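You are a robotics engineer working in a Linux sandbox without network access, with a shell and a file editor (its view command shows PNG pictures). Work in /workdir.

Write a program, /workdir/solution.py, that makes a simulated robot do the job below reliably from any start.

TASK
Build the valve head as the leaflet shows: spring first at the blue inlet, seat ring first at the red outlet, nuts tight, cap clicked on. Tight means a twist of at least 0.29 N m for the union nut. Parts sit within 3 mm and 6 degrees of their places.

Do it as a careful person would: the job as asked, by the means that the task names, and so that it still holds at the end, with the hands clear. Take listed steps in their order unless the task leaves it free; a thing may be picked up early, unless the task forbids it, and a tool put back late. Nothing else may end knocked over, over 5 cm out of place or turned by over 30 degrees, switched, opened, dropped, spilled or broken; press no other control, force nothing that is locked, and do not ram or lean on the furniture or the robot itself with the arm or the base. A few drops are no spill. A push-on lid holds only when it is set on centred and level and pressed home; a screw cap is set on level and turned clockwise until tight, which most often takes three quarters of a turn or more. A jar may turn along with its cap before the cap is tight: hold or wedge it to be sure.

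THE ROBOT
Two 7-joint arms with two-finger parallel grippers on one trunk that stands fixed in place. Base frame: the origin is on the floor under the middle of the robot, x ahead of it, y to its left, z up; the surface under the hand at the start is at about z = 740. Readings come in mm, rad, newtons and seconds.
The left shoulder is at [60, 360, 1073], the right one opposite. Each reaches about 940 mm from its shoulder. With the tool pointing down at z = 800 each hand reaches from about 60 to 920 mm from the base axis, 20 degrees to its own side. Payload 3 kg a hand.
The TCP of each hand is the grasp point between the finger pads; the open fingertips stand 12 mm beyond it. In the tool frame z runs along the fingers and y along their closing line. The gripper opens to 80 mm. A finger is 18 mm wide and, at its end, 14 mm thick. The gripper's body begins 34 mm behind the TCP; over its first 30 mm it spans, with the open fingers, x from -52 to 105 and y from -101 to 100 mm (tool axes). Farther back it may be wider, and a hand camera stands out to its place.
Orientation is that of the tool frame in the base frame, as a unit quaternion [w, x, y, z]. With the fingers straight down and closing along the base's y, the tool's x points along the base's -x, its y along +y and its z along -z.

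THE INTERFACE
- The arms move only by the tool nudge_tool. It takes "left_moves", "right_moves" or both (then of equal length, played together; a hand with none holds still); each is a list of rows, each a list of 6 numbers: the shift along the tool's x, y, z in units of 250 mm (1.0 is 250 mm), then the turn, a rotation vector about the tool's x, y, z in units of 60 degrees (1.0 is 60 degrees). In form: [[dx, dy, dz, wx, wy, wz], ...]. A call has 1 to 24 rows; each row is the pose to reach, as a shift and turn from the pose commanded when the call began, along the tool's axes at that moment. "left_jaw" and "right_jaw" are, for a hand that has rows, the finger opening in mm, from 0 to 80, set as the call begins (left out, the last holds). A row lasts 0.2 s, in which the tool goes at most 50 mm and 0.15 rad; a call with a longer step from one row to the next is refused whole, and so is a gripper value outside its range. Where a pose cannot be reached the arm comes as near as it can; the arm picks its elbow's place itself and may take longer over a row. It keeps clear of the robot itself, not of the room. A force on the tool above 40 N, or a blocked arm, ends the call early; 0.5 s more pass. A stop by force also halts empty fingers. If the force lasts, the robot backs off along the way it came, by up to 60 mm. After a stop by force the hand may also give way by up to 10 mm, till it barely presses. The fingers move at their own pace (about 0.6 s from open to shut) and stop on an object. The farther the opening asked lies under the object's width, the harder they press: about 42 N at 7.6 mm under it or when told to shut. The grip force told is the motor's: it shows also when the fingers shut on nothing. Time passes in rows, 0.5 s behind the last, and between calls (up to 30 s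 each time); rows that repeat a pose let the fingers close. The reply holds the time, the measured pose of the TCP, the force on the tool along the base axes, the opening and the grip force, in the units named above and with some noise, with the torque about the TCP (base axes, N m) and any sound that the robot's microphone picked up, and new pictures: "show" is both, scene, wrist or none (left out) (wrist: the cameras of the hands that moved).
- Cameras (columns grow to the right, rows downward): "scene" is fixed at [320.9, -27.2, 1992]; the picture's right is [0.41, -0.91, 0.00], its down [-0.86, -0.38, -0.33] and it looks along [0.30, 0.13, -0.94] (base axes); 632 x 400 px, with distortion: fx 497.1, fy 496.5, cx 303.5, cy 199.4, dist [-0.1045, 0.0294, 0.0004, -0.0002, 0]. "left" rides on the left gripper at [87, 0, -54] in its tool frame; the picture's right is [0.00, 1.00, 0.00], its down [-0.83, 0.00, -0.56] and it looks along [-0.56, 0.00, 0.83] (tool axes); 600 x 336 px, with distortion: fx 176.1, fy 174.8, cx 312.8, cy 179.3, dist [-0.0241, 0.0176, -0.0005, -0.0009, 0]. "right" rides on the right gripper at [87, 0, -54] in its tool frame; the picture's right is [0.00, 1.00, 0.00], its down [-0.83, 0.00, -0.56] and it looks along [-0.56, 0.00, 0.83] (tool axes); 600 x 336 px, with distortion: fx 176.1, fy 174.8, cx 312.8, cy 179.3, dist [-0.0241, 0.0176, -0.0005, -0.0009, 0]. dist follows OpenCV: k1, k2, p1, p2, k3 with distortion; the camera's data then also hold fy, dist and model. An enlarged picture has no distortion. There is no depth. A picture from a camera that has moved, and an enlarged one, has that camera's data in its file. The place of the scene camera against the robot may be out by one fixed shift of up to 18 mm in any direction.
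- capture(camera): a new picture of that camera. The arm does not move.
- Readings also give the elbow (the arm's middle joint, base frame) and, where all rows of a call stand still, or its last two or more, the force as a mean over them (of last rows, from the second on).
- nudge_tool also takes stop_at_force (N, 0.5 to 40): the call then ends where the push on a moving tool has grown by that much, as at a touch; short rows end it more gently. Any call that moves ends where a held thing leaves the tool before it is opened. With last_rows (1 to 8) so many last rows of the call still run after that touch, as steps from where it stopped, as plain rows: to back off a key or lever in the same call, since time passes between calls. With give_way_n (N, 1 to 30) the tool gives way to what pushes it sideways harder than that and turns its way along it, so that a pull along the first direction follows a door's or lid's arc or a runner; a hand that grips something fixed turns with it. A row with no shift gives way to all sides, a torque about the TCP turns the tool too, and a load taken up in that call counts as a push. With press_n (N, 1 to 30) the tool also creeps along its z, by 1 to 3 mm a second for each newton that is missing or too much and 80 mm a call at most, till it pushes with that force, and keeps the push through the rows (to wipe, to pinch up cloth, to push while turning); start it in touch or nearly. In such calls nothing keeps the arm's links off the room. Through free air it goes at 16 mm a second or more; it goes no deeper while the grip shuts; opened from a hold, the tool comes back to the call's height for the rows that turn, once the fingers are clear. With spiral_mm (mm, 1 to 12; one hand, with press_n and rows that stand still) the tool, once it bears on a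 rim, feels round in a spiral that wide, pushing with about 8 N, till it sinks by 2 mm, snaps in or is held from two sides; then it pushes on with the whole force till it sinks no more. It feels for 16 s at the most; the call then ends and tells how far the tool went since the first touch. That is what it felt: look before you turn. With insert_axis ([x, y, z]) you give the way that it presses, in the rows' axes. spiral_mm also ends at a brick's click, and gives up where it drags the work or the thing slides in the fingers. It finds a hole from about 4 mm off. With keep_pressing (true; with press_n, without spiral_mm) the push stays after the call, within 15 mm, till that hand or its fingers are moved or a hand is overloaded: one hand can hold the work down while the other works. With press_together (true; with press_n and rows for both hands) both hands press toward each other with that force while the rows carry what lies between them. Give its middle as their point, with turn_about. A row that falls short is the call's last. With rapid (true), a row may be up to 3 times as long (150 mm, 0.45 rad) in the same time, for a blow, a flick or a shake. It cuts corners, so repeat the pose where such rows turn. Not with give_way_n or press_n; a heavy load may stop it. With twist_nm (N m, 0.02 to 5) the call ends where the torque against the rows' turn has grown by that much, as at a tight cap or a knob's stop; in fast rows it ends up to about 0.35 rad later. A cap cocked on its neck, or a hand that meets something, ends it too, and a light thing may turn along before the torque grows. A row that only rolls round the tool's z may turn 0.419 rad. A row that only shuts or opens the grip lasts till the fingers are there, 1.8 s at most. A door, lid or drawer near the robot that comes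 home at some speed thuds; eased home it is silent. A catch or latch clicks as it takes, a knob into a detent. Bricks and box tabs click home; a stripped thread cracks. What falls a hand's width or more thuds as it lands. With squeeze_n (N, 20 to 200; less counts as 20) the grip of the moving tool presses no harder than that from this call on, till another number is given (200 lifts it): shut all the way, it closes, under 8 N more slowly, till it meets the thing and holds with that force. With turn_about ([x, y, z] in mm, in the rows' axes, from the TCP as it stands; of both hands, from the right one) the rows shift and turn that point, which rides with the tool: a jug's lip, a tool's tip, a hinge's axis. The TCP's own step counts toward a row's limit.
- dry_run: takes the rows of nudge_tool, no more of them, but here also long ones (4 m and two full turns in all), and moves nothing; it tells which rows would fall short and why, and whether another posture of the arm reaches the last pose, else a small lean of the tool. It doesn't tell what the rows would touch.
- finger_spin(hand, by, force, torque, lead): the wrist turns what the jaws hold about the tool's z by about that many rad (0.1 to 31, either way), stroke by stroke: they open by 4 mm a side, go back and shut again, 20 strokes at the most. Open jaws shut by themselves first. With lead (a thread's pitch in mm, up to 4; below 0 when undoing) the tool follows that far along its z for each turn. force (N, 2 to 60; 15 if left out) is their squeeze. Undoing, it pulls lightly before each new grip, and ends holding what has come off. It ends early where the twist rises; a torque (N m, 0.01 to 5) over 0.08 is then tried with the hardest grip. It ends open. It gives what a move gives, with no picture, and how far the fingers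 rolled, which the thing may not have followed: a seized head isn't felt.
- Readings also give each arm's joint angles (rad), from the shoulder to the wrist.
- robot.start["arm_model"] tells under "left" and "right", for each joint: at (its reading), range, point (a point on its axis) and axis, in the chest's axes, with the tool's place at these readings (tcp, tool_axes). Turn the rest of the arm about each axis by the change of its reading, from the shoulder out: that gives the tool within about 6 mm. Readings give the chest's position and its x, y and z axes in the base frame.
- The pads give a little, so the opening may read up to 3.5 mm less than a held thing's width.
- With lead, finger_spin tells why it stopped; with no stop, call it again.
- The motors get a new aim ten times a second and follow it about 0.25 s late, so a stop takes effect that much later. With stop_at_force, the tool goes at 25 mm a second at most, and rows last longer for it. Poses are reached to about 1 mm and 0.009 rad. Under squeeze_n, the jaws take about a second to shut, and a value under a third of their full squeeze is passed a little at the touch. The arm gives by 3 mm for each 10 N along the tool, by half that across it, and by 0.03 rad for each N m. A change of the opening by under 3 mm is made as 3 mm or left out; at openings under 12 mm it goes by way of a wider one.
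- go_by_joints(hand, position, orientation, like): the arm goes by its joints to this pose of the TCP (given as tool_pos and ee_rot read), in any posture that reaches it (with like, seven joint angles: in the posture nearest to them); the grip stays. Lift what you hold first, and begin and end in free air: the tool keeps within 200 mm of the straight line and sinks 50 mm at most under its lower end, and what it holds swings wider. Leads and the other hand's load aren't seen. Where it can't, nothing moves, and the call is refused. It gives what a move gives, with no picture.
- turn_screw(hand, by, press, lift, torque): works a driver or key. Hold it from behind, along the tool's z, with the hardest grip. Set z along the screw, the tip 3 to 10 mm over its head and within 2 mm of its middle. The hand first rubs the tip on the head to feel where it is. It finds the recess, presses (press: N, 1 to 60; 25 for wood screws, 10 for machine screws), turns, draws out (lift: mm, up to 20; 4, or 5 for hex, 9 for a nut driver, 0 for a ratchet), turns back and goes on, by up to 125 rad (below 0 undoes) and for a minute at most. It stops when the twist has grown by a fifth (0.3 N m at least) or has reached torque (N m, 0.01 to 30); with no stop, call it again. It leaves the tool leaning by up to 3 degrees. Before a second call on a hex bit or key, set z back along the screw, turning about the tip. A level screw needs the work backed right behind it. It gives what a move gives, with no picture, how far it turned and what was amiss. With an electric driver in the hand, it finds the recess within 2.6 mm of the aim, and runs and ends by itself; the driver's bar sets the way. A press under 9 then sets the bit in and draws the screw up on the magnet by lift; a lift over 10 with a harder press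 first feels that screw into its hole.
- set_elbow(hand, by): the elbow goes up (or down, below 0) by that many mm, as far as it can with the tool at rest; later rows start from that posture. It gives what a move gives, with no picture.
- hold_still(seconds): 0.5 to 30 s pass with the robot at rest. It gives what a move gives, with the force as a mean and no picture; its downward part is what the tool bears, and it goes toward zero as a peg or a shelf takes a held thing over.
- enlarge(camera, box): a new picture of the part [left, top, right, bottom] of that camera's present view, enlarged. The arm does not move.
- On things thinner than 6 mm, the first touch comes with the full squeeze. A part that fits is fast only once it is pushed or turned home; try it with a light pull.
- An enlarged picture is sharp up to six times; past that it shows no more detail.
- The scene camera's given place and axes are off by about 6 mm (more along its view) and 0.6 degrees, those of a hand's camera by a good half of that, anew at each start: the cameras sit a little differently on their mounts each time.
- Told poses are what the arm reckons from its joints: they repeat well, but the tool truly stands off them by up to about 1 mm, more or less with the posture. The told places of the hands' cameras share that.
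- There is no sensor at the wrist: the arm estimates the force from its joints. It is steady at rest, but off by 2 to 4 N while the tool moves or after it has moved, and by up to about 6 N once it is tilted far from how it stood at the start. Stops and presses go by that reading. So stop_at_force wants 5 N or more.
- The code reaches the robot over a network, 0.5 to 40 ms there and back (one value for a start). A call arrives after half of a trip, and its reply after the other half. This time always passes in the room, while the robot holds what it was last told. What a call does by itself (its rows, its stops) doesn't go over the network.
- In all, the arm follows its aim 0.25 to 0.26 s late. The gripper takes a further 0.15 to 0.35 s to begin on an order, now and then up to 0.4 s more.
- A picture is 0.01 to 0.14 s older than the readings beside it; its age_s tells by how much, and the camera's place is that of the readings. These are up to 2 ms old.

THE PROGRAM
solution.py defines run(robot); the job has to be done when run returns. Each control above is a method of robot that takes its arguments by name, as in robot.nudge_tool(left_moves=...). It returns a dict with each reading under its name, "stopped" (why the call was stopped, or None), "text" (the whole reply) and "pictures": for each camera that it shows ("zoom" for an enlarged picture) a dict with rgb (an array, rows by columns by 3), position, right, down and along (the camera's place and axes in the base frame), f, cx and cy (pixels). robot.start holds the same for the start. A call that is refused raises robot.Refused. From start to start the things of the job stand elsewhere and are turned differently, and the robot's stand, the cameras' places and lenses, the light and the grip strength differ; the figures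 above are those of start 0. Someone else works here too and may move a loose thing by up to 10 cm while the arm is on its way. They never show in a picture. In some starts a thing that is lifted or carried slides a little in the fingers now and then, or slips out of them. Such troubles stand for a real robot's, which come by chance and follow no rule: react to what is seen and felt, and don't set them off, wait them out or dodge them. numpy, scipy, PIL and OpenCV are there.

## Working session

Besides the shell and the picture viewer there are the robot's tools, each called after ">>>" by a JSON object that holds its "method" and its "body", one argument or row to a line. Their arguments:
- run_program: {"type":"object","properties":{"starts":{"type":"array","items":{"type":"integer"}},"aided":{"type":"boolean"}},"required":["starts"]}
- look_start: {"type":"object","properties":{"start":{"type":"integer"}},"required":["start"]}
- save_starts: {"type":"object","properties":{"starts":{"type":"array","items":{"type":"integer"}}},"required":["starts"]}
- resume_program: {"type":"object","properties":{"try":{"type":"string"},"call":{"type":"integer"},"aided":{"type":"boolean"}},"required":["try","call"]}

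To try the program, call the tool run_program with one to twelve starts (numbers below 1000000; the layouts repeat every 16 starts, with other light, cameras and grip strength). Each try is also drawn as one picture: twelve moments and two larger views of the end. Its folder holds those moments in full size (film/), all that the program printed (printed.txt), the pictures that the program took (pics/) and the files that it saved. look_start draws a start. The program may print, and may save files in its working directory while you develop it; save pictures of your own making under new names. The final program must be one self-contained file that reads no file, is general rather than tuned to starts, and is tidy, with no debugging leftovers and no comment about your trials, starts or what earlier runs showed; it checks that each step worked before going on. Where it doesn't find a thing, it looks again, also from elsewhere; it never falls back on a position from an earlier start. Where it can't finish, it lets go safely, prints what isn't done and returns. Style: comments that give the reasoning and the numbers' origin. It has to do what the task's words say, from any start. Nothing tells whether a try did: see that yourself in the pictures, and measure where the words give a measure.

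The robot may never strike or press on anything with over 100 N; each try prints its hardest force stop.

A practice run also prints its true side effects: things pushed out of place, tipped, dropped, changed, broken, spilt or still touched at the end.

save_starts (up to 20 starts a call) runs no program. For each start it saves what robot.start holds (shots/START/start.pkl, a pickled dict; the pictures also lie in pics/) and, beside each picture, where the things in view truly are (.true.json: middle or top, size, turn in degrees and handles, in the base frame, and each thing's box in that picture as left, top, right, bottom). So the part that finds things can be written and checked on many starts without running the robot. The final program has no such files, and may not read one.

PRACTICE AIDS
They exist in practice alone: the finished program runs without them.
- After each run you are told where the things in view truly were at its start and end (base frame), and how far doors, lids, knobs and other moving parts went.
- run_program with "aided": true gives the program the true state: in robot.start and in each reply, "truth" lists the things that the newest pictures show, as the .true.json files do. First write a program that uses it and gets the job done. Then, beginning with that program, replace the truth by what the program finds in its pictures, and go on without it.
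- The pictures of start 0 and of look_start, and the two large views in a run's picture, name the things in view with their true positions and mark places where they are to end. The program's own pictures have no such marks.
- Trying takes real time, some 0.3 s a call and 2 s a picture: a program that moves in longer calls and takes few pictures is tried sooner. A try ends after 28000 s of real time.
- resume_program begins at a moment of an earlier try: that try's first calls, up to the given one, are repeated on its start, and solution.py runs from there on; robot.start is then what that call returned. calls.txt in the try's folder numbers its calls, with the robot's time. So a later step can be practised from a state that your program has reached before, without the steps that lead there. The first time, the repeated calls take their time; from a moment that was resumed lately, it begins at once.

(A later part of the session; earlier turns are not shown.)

View /workdir/runs/020_start2/sheet0.jpg

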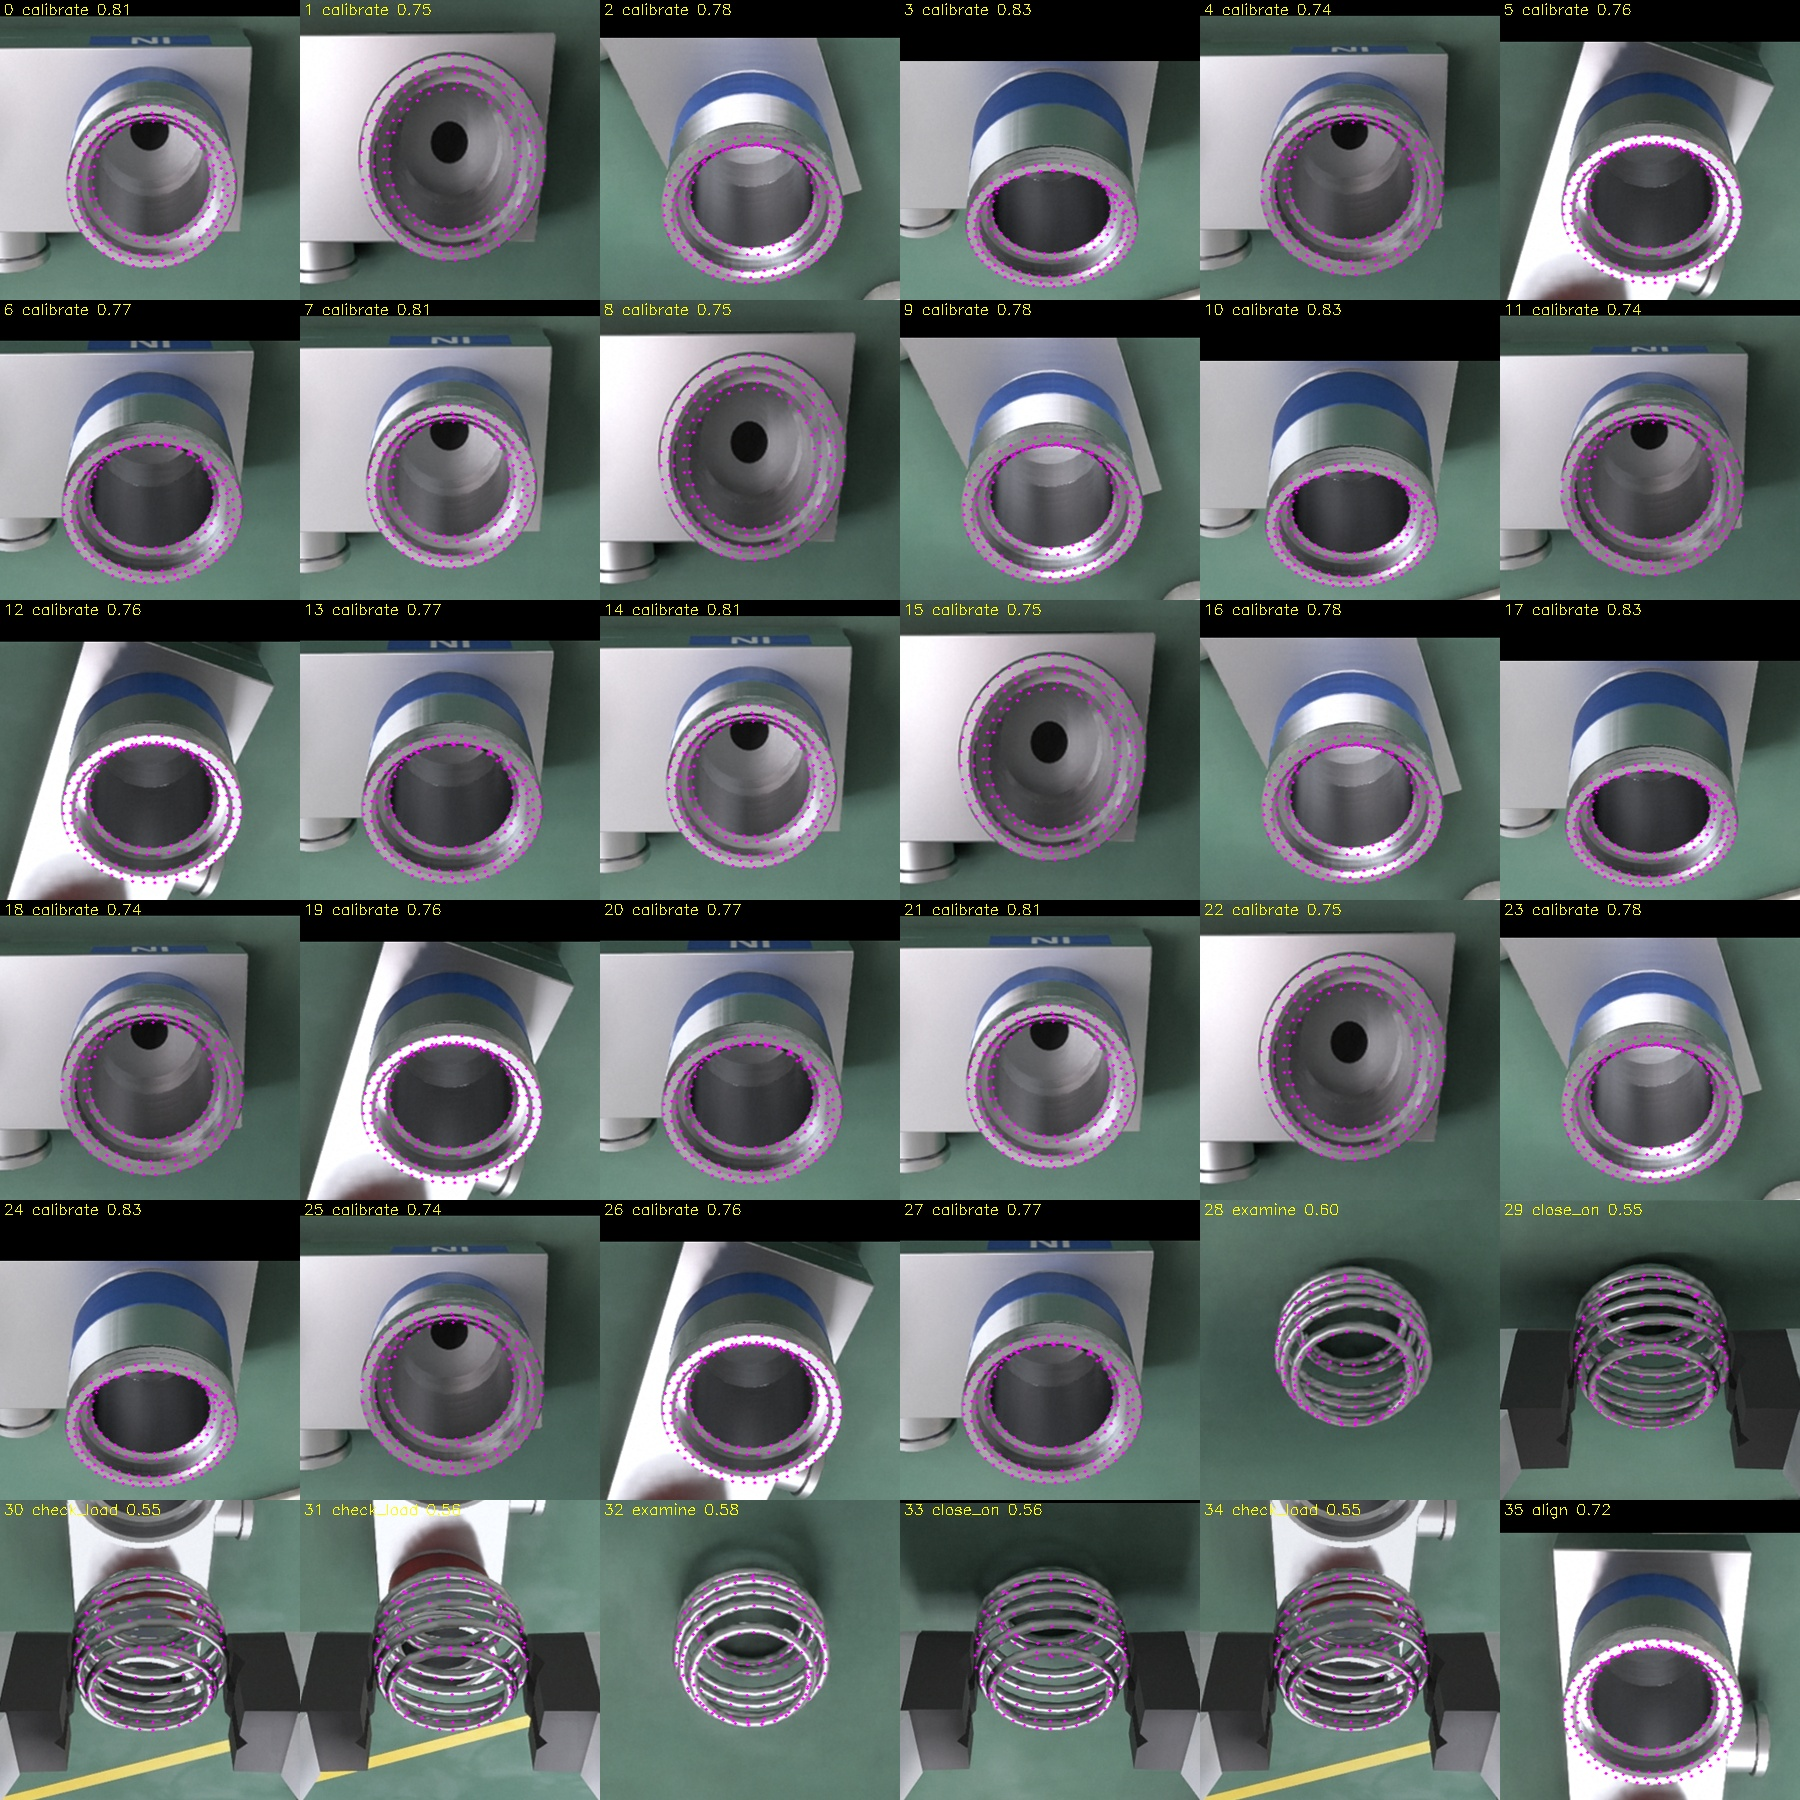

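```bash
cd /workdir; awk '/> fit \[.gasket/{f=1} f' runs/020_start2/log.txt | grep -v "^> \(locate\|plan\|examine\)" | sed "s/, 'squeeze_n': 20//; s/'stop_at_force'/saf/; s/stopped in row/STOP/; s/(left hand): the force on the tool changed.*//; s/ Tz [-0-9.]*//" | cut -c1-170 | head -125; grep -B3 -A1 "stopped on its way" runs/020_start2/log.txt | cut -c1-300;  grep -B3 "above the ball" runs/020_start2/log.txt | cut -c1-250
```

```text
> fit ['gasket', 'blue'] call 217 real 145
> pick ['gasket'] call 217 real 145
  grip left [723.4, 25.0, 763.5] yaw -110 pitch 0 wall -1
    mv l t=361.9 n=17  p=[723.6, 24.8, 831.1] gap 37.8/0.0 F [-0.9, 0.3, -0.5] ['hardest press of base, trunk or arm so far: 40 N']
    mv l t=363.6 n=2 {'left_jaw': 15.0} p=[723.6, 24.8, 831.1] gap 15.0/0.2 F [-0.7, 0.2, -0.4] ['hardest press of base, trunk or arm so far: 40 N']
  fit#77 [examine] gasket at [736.3, 22.5, 755.1] tilt 4.6 score 0.89 col 1.00 | err [0.3, -0.5, -0.9] tilt 5
    mv l t=366.9 n=13  p=[696.8, 38.5, 831.4] gap 15.0/0.1 F [-0.5, -0.1, 1.1] ['hardest press of base, trunk or arm so far: 40 N']
  fit#78 [examine] gasket at [736.3, 22.4, 755.0] tilt 4.4 score 0.88 col 1.00 | err [0.3, -0.6, -1.0] tilt 5
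  grip left [741.2, 36.0, 766.7] yaw -20 pitch 0 wall 1
    mv l t=370.4 n=11  p=[741.0, 35.5, 831.6] gap 15.0/0.0 F [0.2, 0.2, -0.2] ['hardest press of base, trunk or arm so far: 40 N']
  fit#79 [pick] gasket at [736.4, 22.4, 755.0] tilt 4.4 score 0.90 col 1.00 | err [0.4, -0.6, -1.0] tilt 5
    mv l t=371.4 n=2  p=[741.3, 36.6, 831.6] gap 15.0/0.0 F [0.2, 0.3, -0.5] ['hardest press of base, trunk or arm so far: 40 N']
    mv l t=374.5 n=13 {saf: 7.0} p=[740.7, 36.2, 773.7] gap 15.0/0.1 F [-0.3, -0.6, -1.4] ['hardest press of base, trunk or arm so far: 40 N']
    mv l t=375.4 n=2  p=[741.4, 36.1, 773.7] gap 15.0/0.1 F [-0.5, -0.2, -1.1] ['hardest press of base, trunk or arm so far: 40 N']
    mv l t=376.9 n=5 {saf: 6} p=[741.9, 35.9, 767.8] gap 15.0/0.0 F [-0.3, -0.4, 2.6] ['hardest press of base, trunk or arm so far: 40 N']
> close_on [] call 228 real 152
    mv l t=378.3 n=2 {'squeeze_n': 20, 'left_jaw': 0.0} p=[741.4, 36.2, 766.5] gap 8.3/27.7 F [0.7, -1.1, -0.3] ['hardest press of base, trunk or arm so far: 40 N']
  fit#80 [close_on] gasket at [737.7, 22.9, 755.0] tilt 1.4 score 0.70 col 1.00 | err [0.7, -1.1, -1.0] tilt 2
  load [-1.06, -13.73, 11.52] gap 8.3
> insert ['blue'] call 230 real 153
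    mv l t=383.3 n=22  p=[600.6, 94.4, 861.0] gap 8.3/27.2 F [1.0, -0.1, -0.7] ['hardest press of base, trunk or arm so far: 40 N']
  fit#81 [check_load] gasket at [588.3, 99.3, 849.3] tilt 1.2 score 0.60 col 1.00 | err [-0.7, -1.7, -0.7] tilt 2
  load [-0.89, -13.15, 11.74] True
  fit#82 [align] port at [587.9, 99.7, 772.8] tilt 0.0 score 0.69 col 0.00 
    mv l t=384.4 n=2  p=[600.6, 94.3, 861.0] gap 8.3/27.0 F [1.1, 0.0, -0.7] ['hardest press of base, trunk or arm so far: 40 N']
    mv l t=386.7 n=9 {saf: 7.0} p=[599.9, 94.3, 822.1] gap 8.3/27.7 F [0.4, 0.8, -1.2] ['hardest press of base, trunk or arm so far: 40 N']
    mv l t=387.6 n=2  p=[600.3, 95.3, 821.9] gap 8.3/27.6 F [0.4, 0.9, -1.2] ['hardest press of base, trunk or arm so far: 40 N']
    mv l t=388.6 n=2  p=[600.0, 94.4, 822.7] gap 8.3/27.5 F [0.2, 0.2, -1.3] ['hardest press of base, trunk or arm so far: 40 N']
    mv l t=389.5 n=2  p=[600.0, 94.4, 822.7] gap 8.3/27.6 F [0.3, 0.1, -1.3] ['hardest press of base, trunk or arm so far: 40 N']
    mv l t=390.4 n=2  p=[600.0, 95.5, 822.8] gap 8.3/27.5 F [0.6, 0.0, -0.9] ['hardest press of base, trunk or arm so far: 40 N']
    mv l t=391.3 n=2  p=[600.1, 95.5, 822.8] gap 8.3/27.4 F [0.4, -0.3, -0.9] ['hardest press of base, trunk or arm so far: 40 N']
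    mv l t=392.2 n=2  p=[600.1, 94.5, 822.8] gap 8.3/27.7 F [0.0, -0.2, -0.8] ['hardest press of base, trunk or arm so far: 40 N']
  fit#83 [check_load] gasket at [588.3, 104.8, 804.7] tilt 11.0 score 0.51 col 0.12 | err [0.3, 3.8, -7.3] tilt 2
  load [3.99, -15.11, 18.11] False
PRINT the gasket has slid in the fingers; trying again
> set_down [] call 242 real 161
    mv l t=394.1 n=6  p=[600.2, 94.0, 839.1] gap 8.3/27.7 F [0.5, 0.0, -1.5] ['hardest press of base, trunk or arm so far: 40 N']
  fit#84 [check_load] gasket at [595.7, 109.4, 812.3] tilt 15.5 score 0.42 col 0.25 | err [7.7, 9.4, -15.7] tilt 2
  load [11.72, -10.75, 26.84] False
    mv l t=397.5 n=13  p=[642.6, 172.4, 783.1] gap 8.3/27.9 F [0.8, -0.5, -1.4] ['hardest press of base, trunk or arm so far: 40 N']
    mv l t=399.2 n=6 {saf: 6} p=[642.8, 172.2, 770.7] gap 8.3/27.6 F [0.8, 0.1, -1.0] ['hardest press of base, trunk or arm so far: 40 N']
    mv l t=400.3 n=2 {'left_jaw': 14.0} p=[642.8, 172.2, 770.6] gap 14.4/0.0 F [0.8, 0.1, -0.9] ['hardest press of base, trunk or arm so far: 40 N']
    mv l t=401.6 n=4  p=[642.5, 172.2, 785.0] gap 14.4/0.1 F [1.1, -0.2, -1.0] ['hardest press of base, trunk or arm so far: 40 N']
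> pick ['gasket'] call 248 real 166
  grip left [630.8, 192.6, 752.5] yaw -150 pitch 0 wall -1
    mv l t=405.5 n=13  p=[630.8, 192.5, 807.5] gap 14.4/0.0 F [0.7, 0.1, -0.7] ['hardest press of base, trunk or arm so far: 40 N']
  fit#85 [examine] gasket at [633.2, 169.8, 742.1] tilt 0.1 score 0.89 col 1.00 | err [0.2, -0.2, 0.1] tilt 0
    mv l t=408.9 n=13  p=[602.3, 201.1, 807.5] gap 14.4/0.1 F [0.7, 0.5, 0.0] ['hardest press of base, trunk or arm so far: 40 N']
  fit#86 [examine] gasket at [633.3, 169.9, 742.3] tilt 0.3 score 0.90 col 1.00 | err [0.3, -0.1, 0.3] tilt 0
  grip left [626.1, 182.5, 752.9] yaw -150 pitch 0 wall -1
    mv l t=412.8 n=13  p=[625.9, 183.1, 792.3] gap 14.4/0.2 F [0.1, 0.0, -1.2] ['hardest press of base, trunk or arm so far: 40 N']
  fit#87 [pick] gasket at [633.1, 170.1, 742.3] tilt 0.3 score 0.89 col 1.00 | err [0.1, 0.1, 0.3] tilt 0
    mv l t=413.8 n=2  p=[626.0, 183.1, 792.3] gap 14.4/0.0 F [0.2, -0.1, -1.1] ['hardest press of base, trunk or arm so far: 40 N']
    mv l t=415.9 n=8 {saf: 7.0} p=[626.0, 182.2, 760.1] gap 14.4/0.1 F [-0.5, -0.9, -1.2] ['hardest press of base, trunk or arm so far: 40 N']
    mv l t=416.9 n=2  p=[626.0, 182.2, 760.1] gap 14.4/0.1 F [-0.9, -0.3, -1.3] ['hardest press of base, trunk or arm so far: 40 N']
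    mv l t=417.8 n=2  p=[626.0, 182.2, 760.1] gap 14.4/0.1 F [-0.8, -0.2, -1.2] ['hardest press of base, trunk or arm so far: 40 N']
    mv l t=418.7 n=2  p=[625.2, 182.6, 760.2] gap 14.4/0.1 F [-0.3, -0.7, -1.6] ['hardest press of base, trunk or arm so far: 40 N']
    mv l t=419.6 n=2  p=[625.4, 183.6, 759.1] gap 14.4/0.1 F [-0.6, -0.5, -1.2] ['hardest press of base, trunk or arm so far: 40 N']
    mv l t=420.5 n=2  p=[625.4, 182.6, 759.7] gap 14.4/0.0 F [-0.7, -0.7, -1.4] ['hardest press of base, trunk or arm so far: 40 N']
    mv l t=421.4 n=2  p=[625.5, 182.6, 759.7] gap 14.4/0.0 F [-0.4, -0.5, -1.7] ['hardest press of base, trunk or arm so far: 40 N']
    mv l t=423.1 n=5 {saf: 6} p=[627.1, 182.2, 756.0] gap 14.1/0.1 F [-0.9, -0.6, -0.8] ['hardest press of base, trunk or arm so far: 40 N', "STOP 5 
PRINT the fingers met something above the gasket; trying again
> pick ['gasket'] call 263 real 174
  grip left [628.1, 183.7, 752.9] yaw 20 pitch 0 wall 1
    mv l t=429.2 n=24  p=[627.8, 184.1, 800.8] gap 14.4/0.0 F [0.1, -1.0, -1.2] ['hardest press of base, trunk or arm so far: 40 N']
    mv l t=430.9 n=6  p=[628.2, 183.5, 808.1] gap 14.4/0.0 F [1.2, 0.1, -0.9] ['hardest press of base, trunk or arm so far: 40 N']
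  fit#88 [examine] gasket at [633.7, 169.8, 741.8] tilt 0.3 score 0.91 col 1.00 | err [0.7, -0.2, -0.2] tilt 0
    mv l t=434.2 n=13  p=[599.4, 192.6, 807.8] gap 14.4/0.0 F [0.6, -1.9, 2.1] ['hardest press of base, trunk or arm so far: 40 N']
  fit#89 [examine] gasket at [633.9, 169.8, 741.2] tilt 0.7 score 0.85 col 1.00 | err [0.9, -0.2, -0.8] tilt 0
  grip left [629.0, 183.4, 751.7] yaw 20 pitch 0 wall 1
    mv l t=438.3 n=13  p=[629.0, 183.6, 791.3] gap 14.4/0.1 F [0.6, -0.5, 0.4] ['hardest press of base, trunk or arm so far: 40 N']
  fit#90 [pick] gasket at [633.7, 169.9, 741.2] tilt 0.7 score 0.86 col 1.00 | err [0.7, -0.1, -0.8] tilt 0
    mv l t=439.3 n=2  p=[629.0, 183.6, 791.3] gap 14.4/0.0 F [0.8, -0.4, 0.3] ['hardest press of base, trunk or arm so far: 40 N']
    mv l t=441.4 n=8 {saf: 7.0} p=[629.0, 183.9, 759.0] gap 14.4/0.0 F [0.4, 0.0, -0.1] ['hardest press of base, trunk or arm so far: 40 N']
    mv l t=442.3 n=2  p=[629.0, 183.8, 759.1] gap 14.4/0.1 F [0.3, 0.1, -0.2] ['hardest press of base, trunk or arm so far: 40 N']
    mv l t=443.8 n=5 {saf: 6} p=[628.4, 182.9, 751.8] gap 14.4/0.0 F [0.1, -0.9, 1.1] ['hardest press of base, trunk or arm so far: 40 N']
> close_on [] call 274 real 182
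    mv l t=445.1 n=2 {'squeeze_n': 20, 'left_jaw': 0.0} p=[628.4, 182.9, 751.8] gap 8.6/21.5 F [0.1, -0.7, 0.2] ['hardest press of base, trunk or arm so far: 40 N']
  fit#91 [close_on] gasket at [634.7, 171.3, 741.2] tilt 1.9 score 0.75 col 1.00 | err [1.7, 0.3, -2.8] tilt 2
  load [-1.91, -13.06, 10.65] gap 8.6
> insert ['blue'] call 276 real 182
    mv l t=450.8 n=24  p=[600.3, 95.1, 859.8] gap 8.6/21.8 F [0.7, 0.1, -1.1] ['hardest press of base, trunk or arm so far: 40 N']
    mv l t=451.9 n=3  p=[600.2, 95.0, 859.9] gap 8.6/22.0 F [0.6, 0.3, -1.3] ['hardest press of base, trunk or arm so far: 40 N']
  fit#92 [check_load] gasket at [587.5, 98.7, 849.7] tilt 2.4 score 0.60 col 0.88 | err [-0.5, -2.3, -2.3] tilt 1
  load [-2.25, -13.03, 10.2] True
  fit#93 [align] port at [587.8, 99.4, 772.8] tilt 0.0 score 0.68 col 0.00 
    mv l t=453.0 n=2  p=[600.5, 96.2, 859.8] gap 8.6/22.1 F [0.8, 0.7, -0.9] ['hardest press of base, trunk or arm so far: 40 N']
    mv l t=455.3 n=9 {saf: 7.0} p=[600.5, 95.7, 820.7] gap 8.6/22.1 F [0.4, 0.2, -0.4] ['hardest press of base, trunk or arm so far: 40 N']
  fit#94 [check_load] gasket at [587.9, 99.5, 810.4] tilt 2.3 score 0.60 col 1.00 | err [-0.1, -2.5, -2.6] tilt 1
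  load [-2.17, -12.99, 10.31] True
    mv l t=456.5 n=3 {saf: 6} p=[600.5, 95.9, 818.3] gap 8.6/21.7 F [0.3, 0.5, -0.3] ['hardest press of base, trunk or arm so far: 40 N']
    mv l t=457.6 n=2 {'left_jaw': 14.0} p=[600.5, 95.7, 818.5] gap 13.4/0.1 F [0.3, 0.1, 0.1] ['hardest press of base, trunk or arm so far: 40 N']
    mv l t=458.9 n=4  p=[600.6, 95.9, 832.3] gap 13.4/0.0 F [-0.2, 0.4, -1.7] ['hardest press of base, trunk or arm so far: 40 N']
> inspect ['gasket', 'blue'] call 286 real 189
    mv l t=461.5 n=10  p=[554.3, 28.6, 877.0] gap 13.4/0.1 F [0.3, -0.2, 0.1] ['hardest press of base, trunk or arm so far: 40 N']
  fit#95 [inspect] gasket at [589.3, 101.6, 805.0] tilt 10.7 score 0.82 col 1.00 | err [0.3, -0.4, -1.0] tilt 14
> fit ['gasket', 'red'] call 288 real 190
> pick ['gasket'] call 288 real 190
  grip left [723.4, 119.0, 763.5] yaw -110 pitch 0 wall -1
    mv l t=465.9 n=16  p=[723.1, 119.2, 831.6] gap 13.4/0.0 F [-0.7, 0.0, -0.2] ['hardest press of base, trunk or arm so far: 40 N']
    mv l t=466.9 n=2 {'left_jaw': 15.0} p=[723.1, 119.2, 831.6] gap 13.4/0.1 F [-0.7, 0.0, -0.3] ['hardest press of base, trunk or arm so far: 40 N']
    mv l t=467.8 n=2 {'left_jaw': 15.0} p=[723.1, 119.2, 831.6] gap 13.4/0.1 F [-0.8, 0.0, -0.2] ['hardest press of base, trunk or arm so far: 40 N']
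    mv l t=468.7 n=2 {'left_jaw': 15.0} p=[723.1, 119.2, 831.6] gap 13.4/0.0 F [-0.8, 0.0, -0.2] ['hardest press of base, trunk or arm so far: 40 N']
    mv l t=469.6 n=2 {'left_jaw': 15.0} p=[723.1, 119.2, 831.6] gap 13.4/0.0 F [-0.6, 0.1, -0.3] ['hardest press of base, trunk or arm so far: 40 N']
  fit#96 [examine] gasket at [735.8, 115.8, 756.1] tilt 0.4 score 0.87 col 1.00 | err [0.8, -0.2, 0.1] tilt 0
    mv l t=472.9 n=13  p=[695.2, 129.4, 831.1] gap 13.4/0.1 F [0.7, 0.1, -0.7] ['hardest press of base, trunk or arm so far: 40 N']
  fit#97 [examine] gasket at [735.7, 115.3, 755.1] tilt 0.5 score 0.86 col 1.00 | err [0.7, -0.7, -0.9] tilt 0
  grip left [748.2, 122.6, 765.8] yaw -60 pitch 0 wall 1
    mv l t=475.8 n=8  p=[747.8, 123.0, 831.4] gap 13.4/0.1 F [-0.4, 0.4, -1.0] ['hardest press of base, trunk or arm so far: 40 N']
    mv l t=476.8 n=2 {'left_jaw': 15.0} p=[747.8, 123.0, 831.5] gap 13.4/0.2 F [-0.3, 0.6, -1.0] ['hardest press of base, trunk or arm so far: 40 N']
    mv l t=477.7 n=2 {'left_jaw': 15.0} p=[747.8, 123.1, 831.4] gap 13.4/0.0 F [-0.3, 0.5, -1.0] ['hardest press of base, trunk or arm so far: 40 N']
    mv l t=478.6 n=2 {'left_jaw': 15.0} p=[747.8, 123.0, 831.5] gap 13.4/0.1 F [-0.3, 0.7, -0.9] ['hardest press of base, trunk or arm so far: 40 N']
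    mv l t=479.5 n=2 {'left_jaw': 15.0} p=[747.8, 123.0, 831.5] gap 13.4/0.0 F [-0.2, 0.4, -0.9] ['hardest press of base, trunk or arm so far: 40 N']
  fit#98 [pick] gasket at [735.6, 115.2, 755.1] tilt 0.5 score 0.90 col 1.00 | err [0.6, -0.8, -0.9] tilt 0
    mv l t=480.5 n=2  p=[747.8, 123.0, 831.5] gap 13.4/0.0 F [-0.4, 0.6, -1.0] ['hardest press of base, trunk or arm so far: 40 N']
    mv l t=483.6 n=13 {saf: 7.0} p=[747.8, 122.2, 773.6] gap 13.4/0.0 F [0.6, -0.7, -0.7] ['hardest press of base, trunk or arm so far: 40 N']
    mv l t=484.5 n=2  p=[748.2, 122.2, 773.2] gap 13.4/0.1 F [0.3, -0.7, -0.9] ['hardest press of base, trunk or arm so far: 40 N']
    mv l t=486.2 n=5 {saf: 6} p=[749.0, 122.1, 770.0] gap 13.4/0.1 F [0.5, -0.4, -0.2] ['hardest press of base, trunk or arm so far: 40 N', "STOP 5 
PRINT the fingers met something above the gasket; trying again
> pick ['gasket'] call 306 real 197
  grip left [735.6, 115.2, 765.8] yaw -30 pitch 0 wall 0
    mv l t=489.6 n=12  p=[735.8, 115.2, 831.4] gap 13.4/0.1 F [0.6, 0.1, 0.1] ['hardest press of base, trunk or arm so far: 40 N']
    mv l t=490.9 n=2 {'left_jaw': 50.0} p=[735.8, 115.1, 831.4] gap 49.6/0.1 F [0.5, 0.1, 0.2] ['hardest press of base, trunk or arm so far: 40 N']
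  fit#99 [examine] gasket at [735.8, 115.5, 755.9] tilt 0.4 score 0.89 col 1.00 | err [-0.2, -0.5, -0.1] tilt 0
    mv l t=494.2 n=13  p=[707.2, 125.5, 831.4] gap 49.6/0.0 F [0.1, -0.5, -1.1] ['hardest press of base, trunk or arm so far: 40 N']
> plan [] call 101 real 71
  grip left [601.0, 332.0, 758.8] yaw -110 pitch 0 wall 0
    mv l t=179.8 n=24  p=[599.0, 329.8, 815.4] gap 37.8/0.0 F [-1.3, -0.7, 1.0] Tz -0.14 ['the left forearm leant on something, up to 19 N', 'stopped in row 24 (left hand): the arm was blocked (forearm on something outside); the commanded pose is now the measured one']
PRINT the arm was stopped on its way; trying again
> pick ['ball'] call 102 real 72
  grip left [601.8, 332.7, 758.8] yaw -110 pitch 0 wall 0
    mv l t=184.4 n=2  p=[602.6, 330.7, 815.8] gap 42.9/0.1 F [-0.6, -0.8, 0.7] Tz -0.08 ['the left forearm leant on something, up to 25 N']
    mv l t=186.2 n=11 {'stop_at_force': 7.0} p=[603.2, 331.0, 812.4] gap 42.9/0.1 F [-0.1, -0.2, 0.5] Tz -0.01 ['the left forearm leant on something, up to 41 N', 'hardest press of base, trunk or arm so far: 40 N', 'stopped in row 3 (left hand): the 
PRINT the fingers met something above the ball; trying again
```

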